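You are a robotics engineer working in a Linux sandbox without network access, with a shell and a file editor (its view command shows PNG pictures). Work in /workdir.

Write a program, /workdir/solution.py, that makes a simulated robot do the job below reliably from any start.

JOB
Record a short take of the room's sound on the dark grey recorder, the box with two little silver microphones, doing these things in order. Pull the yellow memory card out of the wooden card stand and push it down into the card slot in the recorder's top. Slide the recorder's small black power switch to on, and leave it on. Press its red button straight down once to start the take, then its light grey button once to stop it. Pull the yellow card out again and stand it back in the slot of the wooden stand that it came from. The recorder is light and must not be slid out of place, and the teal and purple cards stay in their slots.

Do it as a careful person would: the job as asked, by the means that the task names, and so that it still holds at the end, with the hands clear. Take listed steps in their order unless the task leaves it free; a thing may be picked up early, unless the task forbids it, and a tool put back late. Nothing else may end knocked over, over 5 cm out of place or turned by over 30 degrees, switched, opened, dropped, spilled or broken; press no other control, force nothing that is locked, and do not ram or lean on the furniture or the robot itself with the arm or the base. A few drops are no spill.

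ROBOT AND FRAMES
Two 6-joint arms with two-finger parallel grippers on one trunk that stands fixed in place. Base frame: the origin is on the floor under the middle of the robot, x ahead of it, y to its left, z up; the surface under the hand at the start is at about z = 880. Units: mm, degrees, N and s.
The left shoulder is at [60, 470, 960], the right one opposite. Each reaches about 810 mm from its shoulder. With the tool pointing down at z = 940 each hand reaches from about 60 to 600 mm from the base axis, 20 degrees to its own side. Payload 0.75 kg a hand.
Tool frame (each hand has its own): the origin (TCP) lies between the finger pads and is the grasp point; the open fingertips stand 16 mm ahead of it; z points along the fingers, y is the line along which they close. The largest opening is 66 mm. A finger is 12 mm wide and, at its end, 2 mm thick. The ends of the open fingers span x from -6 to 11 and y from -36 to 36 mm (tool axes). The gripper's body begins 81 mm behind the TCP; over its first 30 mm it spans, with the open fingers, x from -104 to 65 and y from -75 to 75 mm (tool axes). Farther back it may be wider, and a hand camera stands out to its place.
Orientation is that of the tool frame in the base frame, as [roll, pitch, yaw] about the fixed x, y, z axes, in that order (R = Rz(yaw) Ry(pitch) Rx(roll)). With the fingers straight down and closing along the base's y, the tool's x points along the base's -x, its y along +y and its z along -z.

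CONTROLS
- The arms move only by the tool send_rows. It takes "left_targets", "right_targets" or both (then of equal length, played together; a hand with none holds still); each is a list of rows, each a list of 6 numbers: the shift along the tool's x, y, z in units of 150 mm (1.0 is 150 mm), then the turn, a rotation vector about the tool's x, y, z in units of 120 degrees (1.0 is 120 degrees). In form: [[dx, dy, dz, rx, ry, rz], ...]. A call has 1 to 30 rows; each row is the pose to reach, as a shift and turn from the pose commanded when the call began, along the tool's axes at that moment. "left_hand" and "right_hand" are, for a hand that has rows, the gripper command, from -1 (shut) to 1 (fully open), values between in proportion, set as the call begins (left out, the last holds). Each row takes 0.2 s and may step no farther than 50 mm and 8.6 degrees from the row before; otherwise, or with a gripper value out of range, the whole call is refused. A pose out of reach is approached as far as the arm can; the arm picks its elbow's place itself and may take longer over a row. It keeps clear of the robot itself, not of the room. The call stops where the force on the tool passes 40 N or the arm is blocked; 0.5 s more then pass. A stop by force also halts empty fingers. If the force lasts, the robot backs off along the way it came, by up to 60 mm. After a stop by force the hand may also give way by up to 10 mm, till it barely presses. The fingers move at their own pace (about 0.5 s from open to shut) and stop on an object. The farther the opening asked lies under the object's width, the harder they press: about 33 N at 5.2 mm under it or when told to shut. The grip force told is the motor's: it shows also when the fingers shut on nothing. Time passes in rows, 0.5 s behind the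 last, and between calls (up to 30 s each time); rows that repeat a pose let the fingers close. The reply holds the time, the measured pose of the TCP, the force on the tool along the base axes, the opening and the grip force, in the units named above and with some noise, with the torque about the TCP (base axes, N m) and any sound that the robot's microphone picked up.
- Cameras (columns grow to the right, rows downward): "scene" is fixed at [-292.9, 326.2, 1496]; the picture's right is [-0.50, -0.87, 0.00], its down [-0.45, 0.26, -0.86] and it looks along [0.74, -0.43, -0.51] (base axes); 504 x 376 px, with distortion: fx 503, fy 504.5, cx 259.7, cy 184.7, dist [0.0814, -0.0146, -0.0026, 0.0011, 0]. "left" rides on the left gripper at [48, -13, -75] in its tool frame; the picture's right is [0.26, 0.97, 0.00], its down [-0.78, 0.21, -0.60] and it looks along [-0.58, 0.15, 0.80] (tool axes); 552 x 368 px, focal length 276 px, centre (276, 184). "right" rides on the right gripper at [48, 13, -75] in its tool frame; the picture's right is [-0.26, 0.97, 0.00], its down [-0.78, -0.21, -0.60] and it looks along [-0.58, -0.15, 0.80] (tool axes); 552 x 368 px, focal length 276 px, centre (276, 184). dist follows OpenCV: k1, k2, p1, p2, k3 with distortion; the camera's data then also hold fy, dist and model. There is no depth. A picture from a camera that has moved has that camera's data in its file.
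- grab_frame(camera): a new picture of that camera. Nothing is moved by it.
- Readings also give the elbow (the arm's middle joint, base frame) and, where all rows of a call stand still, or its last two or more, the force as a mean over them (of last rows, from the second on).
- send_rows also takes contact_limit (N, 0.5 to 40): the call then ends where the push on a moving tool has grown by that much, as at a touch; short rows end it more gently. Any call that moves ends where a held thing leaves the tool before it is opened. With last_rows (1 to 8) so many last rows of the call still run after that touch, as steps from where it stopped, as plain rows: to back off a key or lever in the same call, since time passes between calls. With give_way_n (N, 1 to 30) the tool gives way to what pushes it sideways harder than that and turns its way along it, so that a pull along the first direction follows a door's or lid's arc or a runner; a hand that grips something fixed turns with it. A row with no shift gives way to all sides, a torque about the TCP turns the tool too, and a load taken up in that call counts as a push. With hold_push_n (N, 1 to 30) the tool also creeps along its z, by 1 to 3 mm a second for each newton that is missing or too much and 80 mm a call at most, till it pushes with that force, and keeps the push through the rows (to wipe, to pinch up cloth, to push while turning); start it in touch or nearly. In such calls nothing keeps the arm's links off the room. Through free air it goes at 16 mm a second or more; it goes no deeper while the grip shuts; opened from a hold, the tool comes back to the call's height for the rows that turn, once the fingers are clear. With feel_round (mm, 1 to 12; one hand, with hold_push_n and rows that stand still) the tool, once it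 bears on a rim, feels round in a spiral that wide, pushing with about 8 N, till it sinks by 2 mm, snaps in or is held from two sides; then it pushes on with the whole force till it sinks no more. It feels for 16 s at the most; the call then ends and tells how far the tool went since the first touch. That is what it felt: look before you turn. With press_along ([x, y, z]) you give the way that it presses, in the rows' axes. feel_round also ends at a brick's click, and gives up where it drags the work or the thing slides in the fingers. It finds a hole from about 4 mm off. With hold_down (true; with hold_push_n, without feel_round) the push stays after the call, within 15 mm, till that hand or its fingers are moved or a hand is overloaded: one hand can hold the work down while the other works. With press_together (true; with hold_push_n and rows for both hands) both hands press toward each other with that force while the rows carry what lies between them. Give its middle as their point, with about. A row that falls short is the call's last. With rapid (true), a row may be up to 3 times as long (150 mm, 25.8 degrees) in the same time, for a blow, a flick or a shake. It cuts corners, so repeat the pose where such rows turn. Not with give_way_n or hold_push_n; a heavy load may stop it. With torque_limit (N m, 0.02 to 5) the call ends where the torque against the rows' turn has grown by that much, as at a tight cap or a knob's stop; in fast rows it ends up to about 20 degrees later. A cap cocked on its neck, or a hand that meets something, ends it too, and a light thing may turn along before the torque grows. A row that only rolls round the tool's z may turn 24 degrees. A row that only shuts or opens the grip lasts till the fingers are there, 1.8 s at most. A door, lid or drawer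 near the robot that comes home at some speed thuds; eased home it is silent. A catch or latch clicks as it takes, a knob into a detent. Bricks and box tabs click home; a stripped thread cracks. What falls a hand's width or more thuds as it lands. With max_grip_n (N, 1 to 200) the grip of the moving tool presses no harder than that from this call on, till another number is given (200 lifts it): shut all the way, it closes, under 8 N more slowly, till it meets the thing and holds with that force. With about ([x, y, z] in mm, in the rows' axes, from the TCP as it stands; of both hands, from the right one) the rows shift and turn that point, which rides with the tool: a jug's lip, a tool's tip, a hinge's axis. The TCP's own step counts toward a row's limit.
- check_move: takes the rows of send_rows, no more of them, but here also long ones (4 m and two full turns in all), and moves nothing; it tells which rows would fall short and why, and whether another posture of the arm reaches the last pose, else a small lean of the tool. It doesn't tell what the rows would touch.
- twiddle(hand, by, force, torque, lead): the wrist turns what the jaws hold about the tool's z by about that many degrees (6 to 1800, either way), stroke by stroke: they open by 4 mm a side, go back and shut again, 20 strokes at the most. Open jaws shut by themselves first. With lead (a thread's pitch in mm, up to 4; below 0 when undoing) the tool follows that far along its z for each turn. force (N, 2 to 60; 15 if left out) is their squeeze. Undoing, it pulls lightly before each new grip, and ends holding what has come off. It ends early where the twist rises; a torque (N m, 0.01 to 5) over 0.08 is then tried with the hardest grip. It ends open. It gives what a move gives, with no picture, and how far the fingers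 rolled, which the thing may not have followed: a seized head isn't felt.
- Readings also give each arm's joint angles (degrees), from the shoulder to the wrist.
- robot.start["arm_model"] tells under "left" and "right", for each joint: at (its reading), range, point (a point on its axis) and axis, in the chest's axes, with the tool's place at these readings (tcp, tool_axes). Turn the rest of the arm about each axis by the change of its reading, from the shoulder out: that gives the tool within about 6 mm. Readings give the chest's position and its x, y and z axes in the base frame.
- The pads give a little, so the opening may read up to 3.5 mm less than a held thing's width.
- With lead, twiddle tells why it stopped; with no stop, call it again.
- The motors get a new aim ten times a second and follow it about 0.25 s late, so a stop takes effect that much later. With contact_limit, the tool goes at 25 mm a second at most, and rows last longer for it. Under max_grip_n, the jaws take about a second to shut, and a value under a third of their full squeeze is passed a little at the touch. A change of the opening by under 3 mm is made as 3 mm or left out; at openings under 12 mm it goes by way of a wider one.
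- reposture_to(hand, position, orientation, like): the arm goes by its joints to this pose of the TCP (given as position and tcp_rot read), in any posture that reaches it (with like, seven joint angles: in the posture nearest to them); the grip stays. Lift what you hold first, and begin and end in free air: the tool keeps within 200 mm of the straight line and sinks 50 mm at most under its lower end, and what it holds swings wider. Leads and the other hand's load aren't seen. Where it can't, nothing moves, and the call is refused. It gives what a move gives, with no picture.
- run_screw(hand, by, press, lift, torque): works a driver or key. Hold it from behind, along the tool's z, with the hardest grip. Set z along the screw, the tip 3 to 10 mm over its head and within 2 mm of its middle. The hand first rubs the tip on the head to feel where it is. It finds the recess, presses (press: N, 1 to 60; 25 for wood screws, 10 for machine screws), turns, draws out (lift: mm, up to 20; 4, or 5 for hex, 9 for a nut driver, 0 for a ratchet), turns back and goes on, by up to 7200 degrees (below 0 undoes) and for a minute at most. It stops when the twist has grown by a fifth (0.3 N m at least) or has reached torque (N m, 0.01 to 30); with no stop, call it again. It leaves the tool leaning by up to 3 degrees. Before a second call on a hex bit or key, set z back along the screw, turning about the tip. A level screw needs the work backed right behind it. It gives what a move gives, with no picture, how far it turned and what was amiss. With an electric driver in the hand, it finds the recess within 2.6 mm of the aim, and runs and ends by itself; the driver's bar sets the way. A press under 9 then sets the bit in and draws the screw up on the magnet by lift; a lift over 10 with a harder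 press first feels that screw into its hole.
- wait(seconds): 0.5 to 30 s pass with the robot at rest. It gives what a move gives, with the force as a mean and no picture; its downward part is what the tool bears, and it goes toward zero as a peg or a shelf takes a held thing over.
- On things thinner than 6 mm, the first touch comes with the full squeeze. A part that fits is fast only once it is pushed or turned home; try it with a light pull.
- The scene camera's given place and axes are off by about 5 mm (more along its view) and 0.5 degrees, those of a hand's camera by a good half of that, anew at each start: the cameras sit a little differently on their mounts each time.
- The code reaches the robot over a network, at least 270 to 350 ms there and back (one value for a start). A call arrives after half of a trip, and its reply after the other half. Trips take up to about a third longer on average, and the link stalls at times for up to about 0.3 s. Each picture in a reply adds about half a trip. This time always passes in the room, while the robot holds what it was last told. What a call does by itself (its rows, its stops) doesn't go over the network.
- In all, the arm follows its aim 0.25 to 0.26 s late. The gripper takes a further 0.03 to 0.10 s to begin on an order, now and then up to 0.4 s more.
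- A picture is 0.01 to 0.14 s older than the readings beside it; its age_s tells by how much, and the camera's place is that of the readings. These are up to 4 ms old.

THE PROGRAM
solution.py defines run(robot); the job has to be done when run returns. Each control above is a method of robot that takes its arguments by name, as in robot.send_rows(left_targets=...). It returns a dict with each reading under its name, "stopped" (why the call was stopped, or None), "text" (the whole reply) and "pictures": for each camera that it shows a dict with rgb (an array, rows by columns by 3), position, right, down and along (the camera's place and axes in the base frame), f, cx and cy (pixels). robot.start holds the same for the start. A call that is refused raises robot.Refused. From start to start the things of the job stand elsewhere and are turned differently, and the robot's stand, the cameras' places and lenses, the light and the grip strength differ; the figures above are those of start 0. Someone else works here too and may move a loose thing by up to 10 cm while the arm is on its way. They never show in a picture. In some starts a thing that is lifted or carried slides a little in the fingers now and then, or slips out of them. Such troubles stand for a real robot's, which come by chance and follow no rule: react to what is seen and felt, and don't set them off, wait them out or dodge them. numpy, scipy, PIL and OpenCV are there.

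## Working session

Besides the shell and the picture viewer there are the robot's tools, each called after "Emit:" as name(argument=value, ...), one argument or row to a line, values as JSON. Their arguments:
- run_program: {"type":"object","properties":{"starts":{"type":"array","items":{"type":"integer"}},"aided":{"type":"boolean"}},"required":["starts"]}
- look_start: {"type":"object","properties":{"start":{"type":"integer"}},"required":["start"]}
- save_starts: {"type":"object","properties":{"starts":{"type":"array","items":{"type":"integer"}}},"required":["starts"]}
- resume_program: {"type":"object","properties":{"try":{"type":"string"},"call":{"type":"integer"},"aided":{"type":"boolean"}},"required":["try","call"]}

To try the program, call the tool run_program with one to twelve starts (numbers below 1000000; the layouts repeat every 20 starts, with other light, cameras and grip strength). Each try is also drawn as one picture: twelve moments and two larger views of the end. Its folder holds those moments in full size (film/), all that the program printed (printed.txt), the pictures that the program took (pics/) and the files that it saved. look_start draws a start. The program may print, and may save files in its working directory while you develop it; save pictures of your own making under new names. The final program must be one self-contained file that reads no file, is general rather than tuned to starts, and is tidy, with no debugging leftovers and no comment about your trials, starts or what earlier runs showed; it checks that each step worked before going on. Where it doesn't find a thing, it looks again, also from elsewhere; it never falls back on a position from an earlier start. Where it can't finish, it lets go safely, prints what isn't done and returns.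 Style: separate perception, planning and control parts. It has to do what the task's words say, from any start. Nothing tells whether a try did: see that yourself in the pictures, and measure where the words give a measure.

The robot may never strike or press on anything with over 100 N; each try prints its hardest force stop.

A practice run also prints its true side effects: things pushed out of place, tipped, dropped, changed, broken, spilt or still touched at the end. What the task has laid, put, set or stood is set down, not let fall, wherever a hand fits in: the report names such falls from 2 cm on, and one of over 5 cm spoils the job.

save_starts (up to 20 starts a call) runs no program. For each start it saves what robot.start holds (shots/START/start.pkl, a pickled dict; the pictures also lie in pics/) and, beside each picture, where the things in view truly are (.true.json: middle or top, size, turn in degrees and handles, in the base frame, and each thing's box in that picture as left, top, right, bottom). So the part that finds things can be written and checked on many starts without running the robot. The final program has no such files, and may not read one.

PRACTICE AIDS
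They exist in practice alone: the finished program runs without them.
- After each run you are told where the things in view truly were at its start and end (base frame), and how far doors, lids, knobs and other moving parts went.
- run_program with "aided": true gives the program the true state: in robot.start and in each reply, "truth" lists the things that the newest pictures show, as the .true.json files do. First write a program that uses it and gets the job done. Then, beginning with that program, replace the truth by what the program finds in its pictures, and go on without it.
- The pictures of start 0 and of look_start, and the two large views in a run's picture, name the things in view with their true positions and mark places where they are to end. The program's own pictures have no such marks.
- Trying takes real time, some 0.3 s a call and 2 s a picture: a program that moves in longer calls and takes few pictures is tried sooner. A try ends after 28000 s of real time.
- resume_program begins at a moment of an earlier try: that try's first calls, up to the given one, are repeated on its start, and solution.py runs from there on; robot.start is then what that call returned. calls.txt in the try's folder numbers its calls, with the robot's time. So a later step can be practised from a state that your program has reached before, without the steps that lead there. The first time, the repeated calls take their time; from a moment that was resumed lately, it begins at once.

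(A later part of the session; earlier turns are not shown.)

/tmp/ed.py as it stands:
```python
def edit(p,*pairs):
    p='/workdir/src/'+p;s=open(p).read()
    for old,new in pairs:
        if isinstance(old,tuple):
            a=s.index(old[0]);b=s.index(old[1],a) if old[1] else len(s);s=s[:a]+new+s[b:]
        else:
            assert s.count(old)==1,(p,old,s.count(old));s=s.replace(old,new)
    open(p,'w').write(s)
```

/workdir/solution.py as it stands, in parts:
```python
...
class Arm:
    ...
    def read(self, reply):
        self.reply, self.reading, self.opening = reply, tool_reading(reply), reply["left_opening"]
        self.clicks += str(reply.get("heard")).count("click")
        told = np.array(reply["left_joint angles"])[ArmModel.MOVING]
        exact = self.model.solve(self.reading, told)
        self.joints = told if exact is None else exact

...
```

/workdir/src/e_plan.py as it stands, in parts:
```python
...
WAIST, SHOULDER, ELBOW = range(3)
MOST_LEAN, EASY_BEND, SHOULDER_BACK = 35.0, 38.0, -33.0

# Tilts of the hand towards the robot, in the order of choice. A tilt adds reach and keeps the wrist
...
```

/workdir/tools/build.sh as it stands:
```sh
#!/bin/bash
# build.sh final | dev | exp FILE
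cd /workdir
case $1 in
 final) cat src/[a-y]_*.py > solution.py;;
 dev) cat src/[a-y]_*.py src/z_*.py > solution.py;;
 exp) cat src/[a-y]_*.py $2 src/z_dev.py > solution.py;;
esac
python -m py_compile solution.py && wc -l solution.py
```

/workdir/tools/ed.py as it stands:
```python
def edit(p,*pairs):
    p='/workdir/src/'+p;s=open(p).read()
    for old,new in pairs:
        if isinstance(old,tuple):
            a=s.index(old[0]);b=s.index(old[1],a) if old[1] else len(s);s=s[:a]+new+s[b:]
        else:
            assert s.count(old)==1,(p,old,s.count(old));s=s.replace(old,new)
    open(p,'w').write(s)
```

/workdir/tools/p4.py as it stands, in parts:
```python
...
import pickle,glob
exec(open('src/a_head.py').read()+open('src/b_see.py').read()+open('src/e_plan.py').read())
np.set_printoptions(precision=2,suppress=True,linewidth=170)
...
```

Emit:
run_program(
  starts=[45,107],
  aided=true,
)

```text
start 45: the program ran to its end; ended at 123 s after 93 calls; force stops 0; side effects: none; picture: runs/035_start45/film.png
truly, at the start (base frame, mm): memory card middle [359.0, 45.0, 902.0], turned -90.0 degrees; recorder's card slot top [404.0, 125.0, 906.0], turned -90.0 degrees; recorder power switch middle [345.0, 120.0, 923.0], slid to 0.0 (shut 0.0, open 12.0); recorder's red button middle [351.0, 235.0, 920.0], slid to -0.0 (shut 0.0, open 2.0); recorder's grey button middle [351.0, 190.0, 920.0], slid to -0.0 (shut 0.0, open 2.0); card stand's left slot top [359.0, 45.0, 886.0], turned -90.0 degrees; effects channel fader middle [367.0, -539.0, 939.0], slid to -0.0 (shut 0.0, open 56.0); aux channel fader middle [365.0, -508.0, 939.0], slid to -0.0 (shut 0.0, open 56.0); main fader middle [369.0, -600.0, 939.0], slid to -0.0 (shut 0.0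, open 56.0); computer channel fader middle [364.0, -477.0, 939.0], slid to -0.0 (shut 0.0, open 56.0); keys channel fader middle [363.0, -446.0, 939.0], slid to -0.0 (shut 0.0, open 56.0); guitar channel fader middle [361.0, -415.0, 939.0], slid to -0.0 (shut 0.0, open 56.0); effects pan knob middle [460.0, -535.0, 951.0], turned to 135.0 degrees (shut 0.0, open 270.0); aux pan knob middle [458.0, -504.0, 951.0], turned to 135.0 degrees (shut 0.0, open 270.0); computer pan knob middle [457.0, -473.0, 951.0], turned to 135.0 degrees (shut 0.0, open 270.0); headphones middle [490.0, 520.0, 917.0], turned -70.0 degrees
truly, at the end (base frame, mm): memory card middle [350.0, 39.0, 914.0], turned -90.0 degrees; recorder's card slot top [404.0, 125.0, 906.0], turned -90.0 degrees; recorder power switch middle [345.0, 120.0, 923.0], slid to 0.0 (shut 0.0, open 12.0); recorder's red button middle [351.0, 235.0, 920.0], slid to -0.0 (shut 0.0, open 2.0); recorder's grey button middle [351.0, 190.0, 920.0], slid to -0.0 (shut 0.0, open 2.0); card stand's left slot top [359.0, 45.0, 886.0], turned -90.0 degrees; effects channel fader middle [367.0, -539.0, 939.0], slid to -0.0 (shut 0.0, open 56.0); aux channel fader middle [365.0, -508.0, 939.0], slid to -0.0 (shut 0.0, open 56.0); main fader middle [369.0, -600.0, 939.0], slid to -0.0 (shut 0.0, open 56.0); computer channel fader middle [364.0, -477.0, 939.0], slid to -0.0 (shut 0.0, open 56.0); keys channel fader middle [363.0, -446.0, 939.0], slid to -0.0 (shut 0.0, open 56.0); guitar channel fader middle [361.0, -415.0, 939.0], slid to -0.0 (shut 0.0, open 56.0); effects pan knob middle [460.0, -535.0, 951.0], turned to 135.0 degrees (shut 0.0, open 270.0); aux pan knob middle [458.0, -504.0, 951.0], turned to 135.0 degrees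 (shut 0.0, open 270.0); computer pan knob middle [457.0, -473.0, 951.0], turned to 135.0 degrees (shut 0.0, open 270.0); microphone channel fader middle [360.0, -384.0, 939.0], slid to -0.0 (shut 0.0, open 56.0)
truly, parts that move: recorder power switch slides from 0 (shut) to 12 (open) mm: 0 at the start, 0 to 0 on the way, 0 at the end; recorder's red button slides from 0 (shut) to 2 (open) mm: -0 at the start, -0 to -0 on the way, -0 at the end; recorder's grey button slides from 0 (shut) to 2 (open) mm: -0 at the start, -0 to -0 on the way, -0 at the end; effects channel fader slides from 0 (shut) to 56 (open) mm: -0 at the start, -0 to -0 on the way, -0 at the end; aux channel fader slides from 0 (shut) to 56 (open) mm: -0 at the start, -0 to -0 on the way, -0 at the end; main fader slides from 0 (shut) to 56 (open) mm: -0 at the start, -0 to -0 on the way, -0 at the end; computer channel fader slides from 0 (shut) to 56 (open) mm: -0 at the start, -0 to -0 on the way, -0 at the end; keys channel fader slides from 0 (shut) to 56 (open) mm: -0 at the start, -0 to -0 on the way, -0 at the end
62 Stopped because of a test. Not done: putting the yellow card into the recorder; switching the recorder on; starting the take; stopping the take; standing the yellow card back in its slot.

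start 107: the program ran to its end; ended at 125 s after 84 calls; force stops 0; side effects: none; picture: runs/035_start107/film.png
truly, at the start (base frame, mm): memory card middle [543.0, 45.0, 902.0], turned -90.0 degrees; recorder's card slot top [588.0, 125.0, 906.0], turned -90.0 degrees; recorder power switch middle [529.0, 120.0, 923.0], slid to 0.0 (shut 0.0, open 12.0); recorder's red button middle [535.0, 235.0, 920.0], slid to -0.0 (shut 0.0, open 2.0); recorder's grey button middle [535.0, 190.0, 920.0], slid to -0.0 (shut 0.0, open 2.0); card stand's left slot top [543.0, 45.0, 886.0], turned -90.0 degrees; effects channel fader middle [367.0, -539.0, 939.0], slid to -0.0 (shut 0.0, open 56.0); aux channel fader middle [365.0, -508.0, 939.0], slid to -0.0 (shut 0.0, open 56.0); main fader middle [369.0, -600.0, 939.0], slid to -0.0 (shut 0.0, open 56.0); computer channel fader middle [364.0, -477.0, 939.0], slid to -0.0 (shut 0.0, open 56.0); keys channel fader middle [363.0, -446.0, 939.0], slid to -0.0 (shut 0.0, open 56.0); guitar channel fader middle [361.0, -415.0, 939.0], slid to -0.0 (shut 0.0, open 56.0); effects pan knob middle [460.0, -535.0, 951.0], turned to 135.0 degrees (shut 0.0, open 270.0); aux pan knob middle [458.0, -504.0, 951.0], turned to 135.0 degrees (shut 0.0, open 270.0); computer pan knob middle [457.0, -473.0, 951.0], turned to 135.0 degrees (shut 0.0, open 270.0); microphone channel fader middle [360.0, -384.0, 939.0], slid to -0.0 (shut 0.0, open 56.0)
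truly, at the end (base frame, mm): memory card middle [537.0, 46.0, 899.0], turned -95.0 degrees; recorder's card slot top [588.0, 125.0, 906.0], turned -90.0 degrees; recorder power switch middle [529.0, 120.0, 923.0], slid to 0.0 (shut 0.0, open 12.0); recorder's red button middle [535.0, 235.0, 920.0], slid to -0.0 (shut 0.0, open 2.0); recorder's grey button middle [535.0, 190.0, 920.0], slid to -0.0 (shut 0.0, open 2.0); card stand's left slot top [542.0, 45.0, 886.0], turned -90.0 degrees; effects channel fader middle [367.0, -539.0, 939.0], slid to -0.0 (shut 0.0, open 56.0); aux channel fader middle [365.0, -508.0, 939.0], slid to -0.0 (shut 0.0, open 56.0); main fader middle [369.0, -600.0, 939.0], slid to -0.0 (shut 0.0, open 56.0); computer channel fader middle [364.0, -477.0, 939.0], slid to -0.0 (shut 0.0, open 56.0); keys channel fader middle [363.0, -446.0, 939.0], slid to -0.0 (shut 0.0, open 56.0); guitar channel fader middle [361.0, -415.0, 939.0], slid to -0.0 (shut 0.0, open 56.0); effects pan knob middle [460.0, -535.0, 951.0], turned to 135.0 degrees (shut 0.0, open 270.0); aux pan knob middle [458.0, -504.0, 951.0], turned to 135.0 degrees (shut 0.0, open 270.0); computer pan knob middle [457.0, -473.0, 951.0], turned to 135.0 degrees (shut 0.0, open 270.0); microphone channel fader middle [360.0, -384.0, 939.0], slid to -0.0 (shut 0.0, open 56.0)
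truly, parts that move: recorder power switch slides from 0 (shut) to 12 (open) mm: 0 at the start, 0 to 0 on the way, 0 at the end; recorder's red button slides from 0 (shut) to 2 (open) mm: -0 at the start, -0 to -0 on the way, -0 at the end; recorder's grey button slides from 0 (shut) to 2 (open) mm: -0 at the start, -0 to -0 on the way, -0 at the end; effects channel fader slides from 0 (shut) to 56 (open) mm: -0 at the start, -0 to -0 on the way, -0 at the end; aux channel fader slides from 0 (shut) to 56 (open) mm: -0 at the start, -0 to -0 on the way, -0 at the end; main fader slides from 0 (shut) to 56 (open) mm: -0 at the start, -0 to -0 on the way, -0 at the end; computer channel fader slides from 0 (shut) to 56 (open) mm: -0 at the start, -0 to -0 on the way, -0 at the end; keys channel fader slides from 0 (shut) to 56 (open) mm: -0 at the start, -0 to -0 on the way, -0 at the end
58 Stopped because of a test. Not done: putting the yellow card into the recorder; switching the recorder on; starting the take; stopping the take; standing the yellow card back in its slot.
```

```bash
cd /workdir; cat > /tmp/e.py <<'EOF'
exec(open('tools/ed.py').read())
edit('e_plan.py',
("MOST_LEAN, EASY_BEND, SHOULDER_BACK = 35.0, 38.0, -33.0\n","MOST_LEAN, EASY_BEND = 35.0, 38.0\nSHOULDER_BACK = -33.0  # The upper arm leans back no farther, as the room behind it isn't seen.\n"))
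EOF
python /tmp/e.py; tools/build.sh final; cp solution.py tools/final_v2.py; grep -n "#" solution.py | grep -v -- "----"; grep -n -E "print\(|open\(|pickle|truth" solution.py
```

```text
1228 solution.py
653:SHOULDER_BACK = -33.0  # The upper arm leans back no farther, as the room behind it isn't seen.
655:# Tilts of the hand towards the robot, in the order of choice. A tilt adds reach and keeps the wrist
656:# away from what stands behind the things; the card needs little of it, its label is seen best with much.
840:    # Viewpoints as (fingertip in the thing's frame, tilts): open fingers frame the thing, shut ones stand beside it.
991:    # Shoulder angles of a press, and of its sequels if no click comes. They gather speed so that the finger doesn't waver.
1021:                print(f"Trying again: {setback}.")
1189:            print("The button bounced and clicked more than once.")
1222:        print("The take is recorded and the yellow card is back in the stand.")
1224:        print(f"Stopped because {failure}. Not done: {'; '.join(name for name, _ in steps)}.")
1228:        print(f"The hand couldn't withdraw: {failure}.")
```

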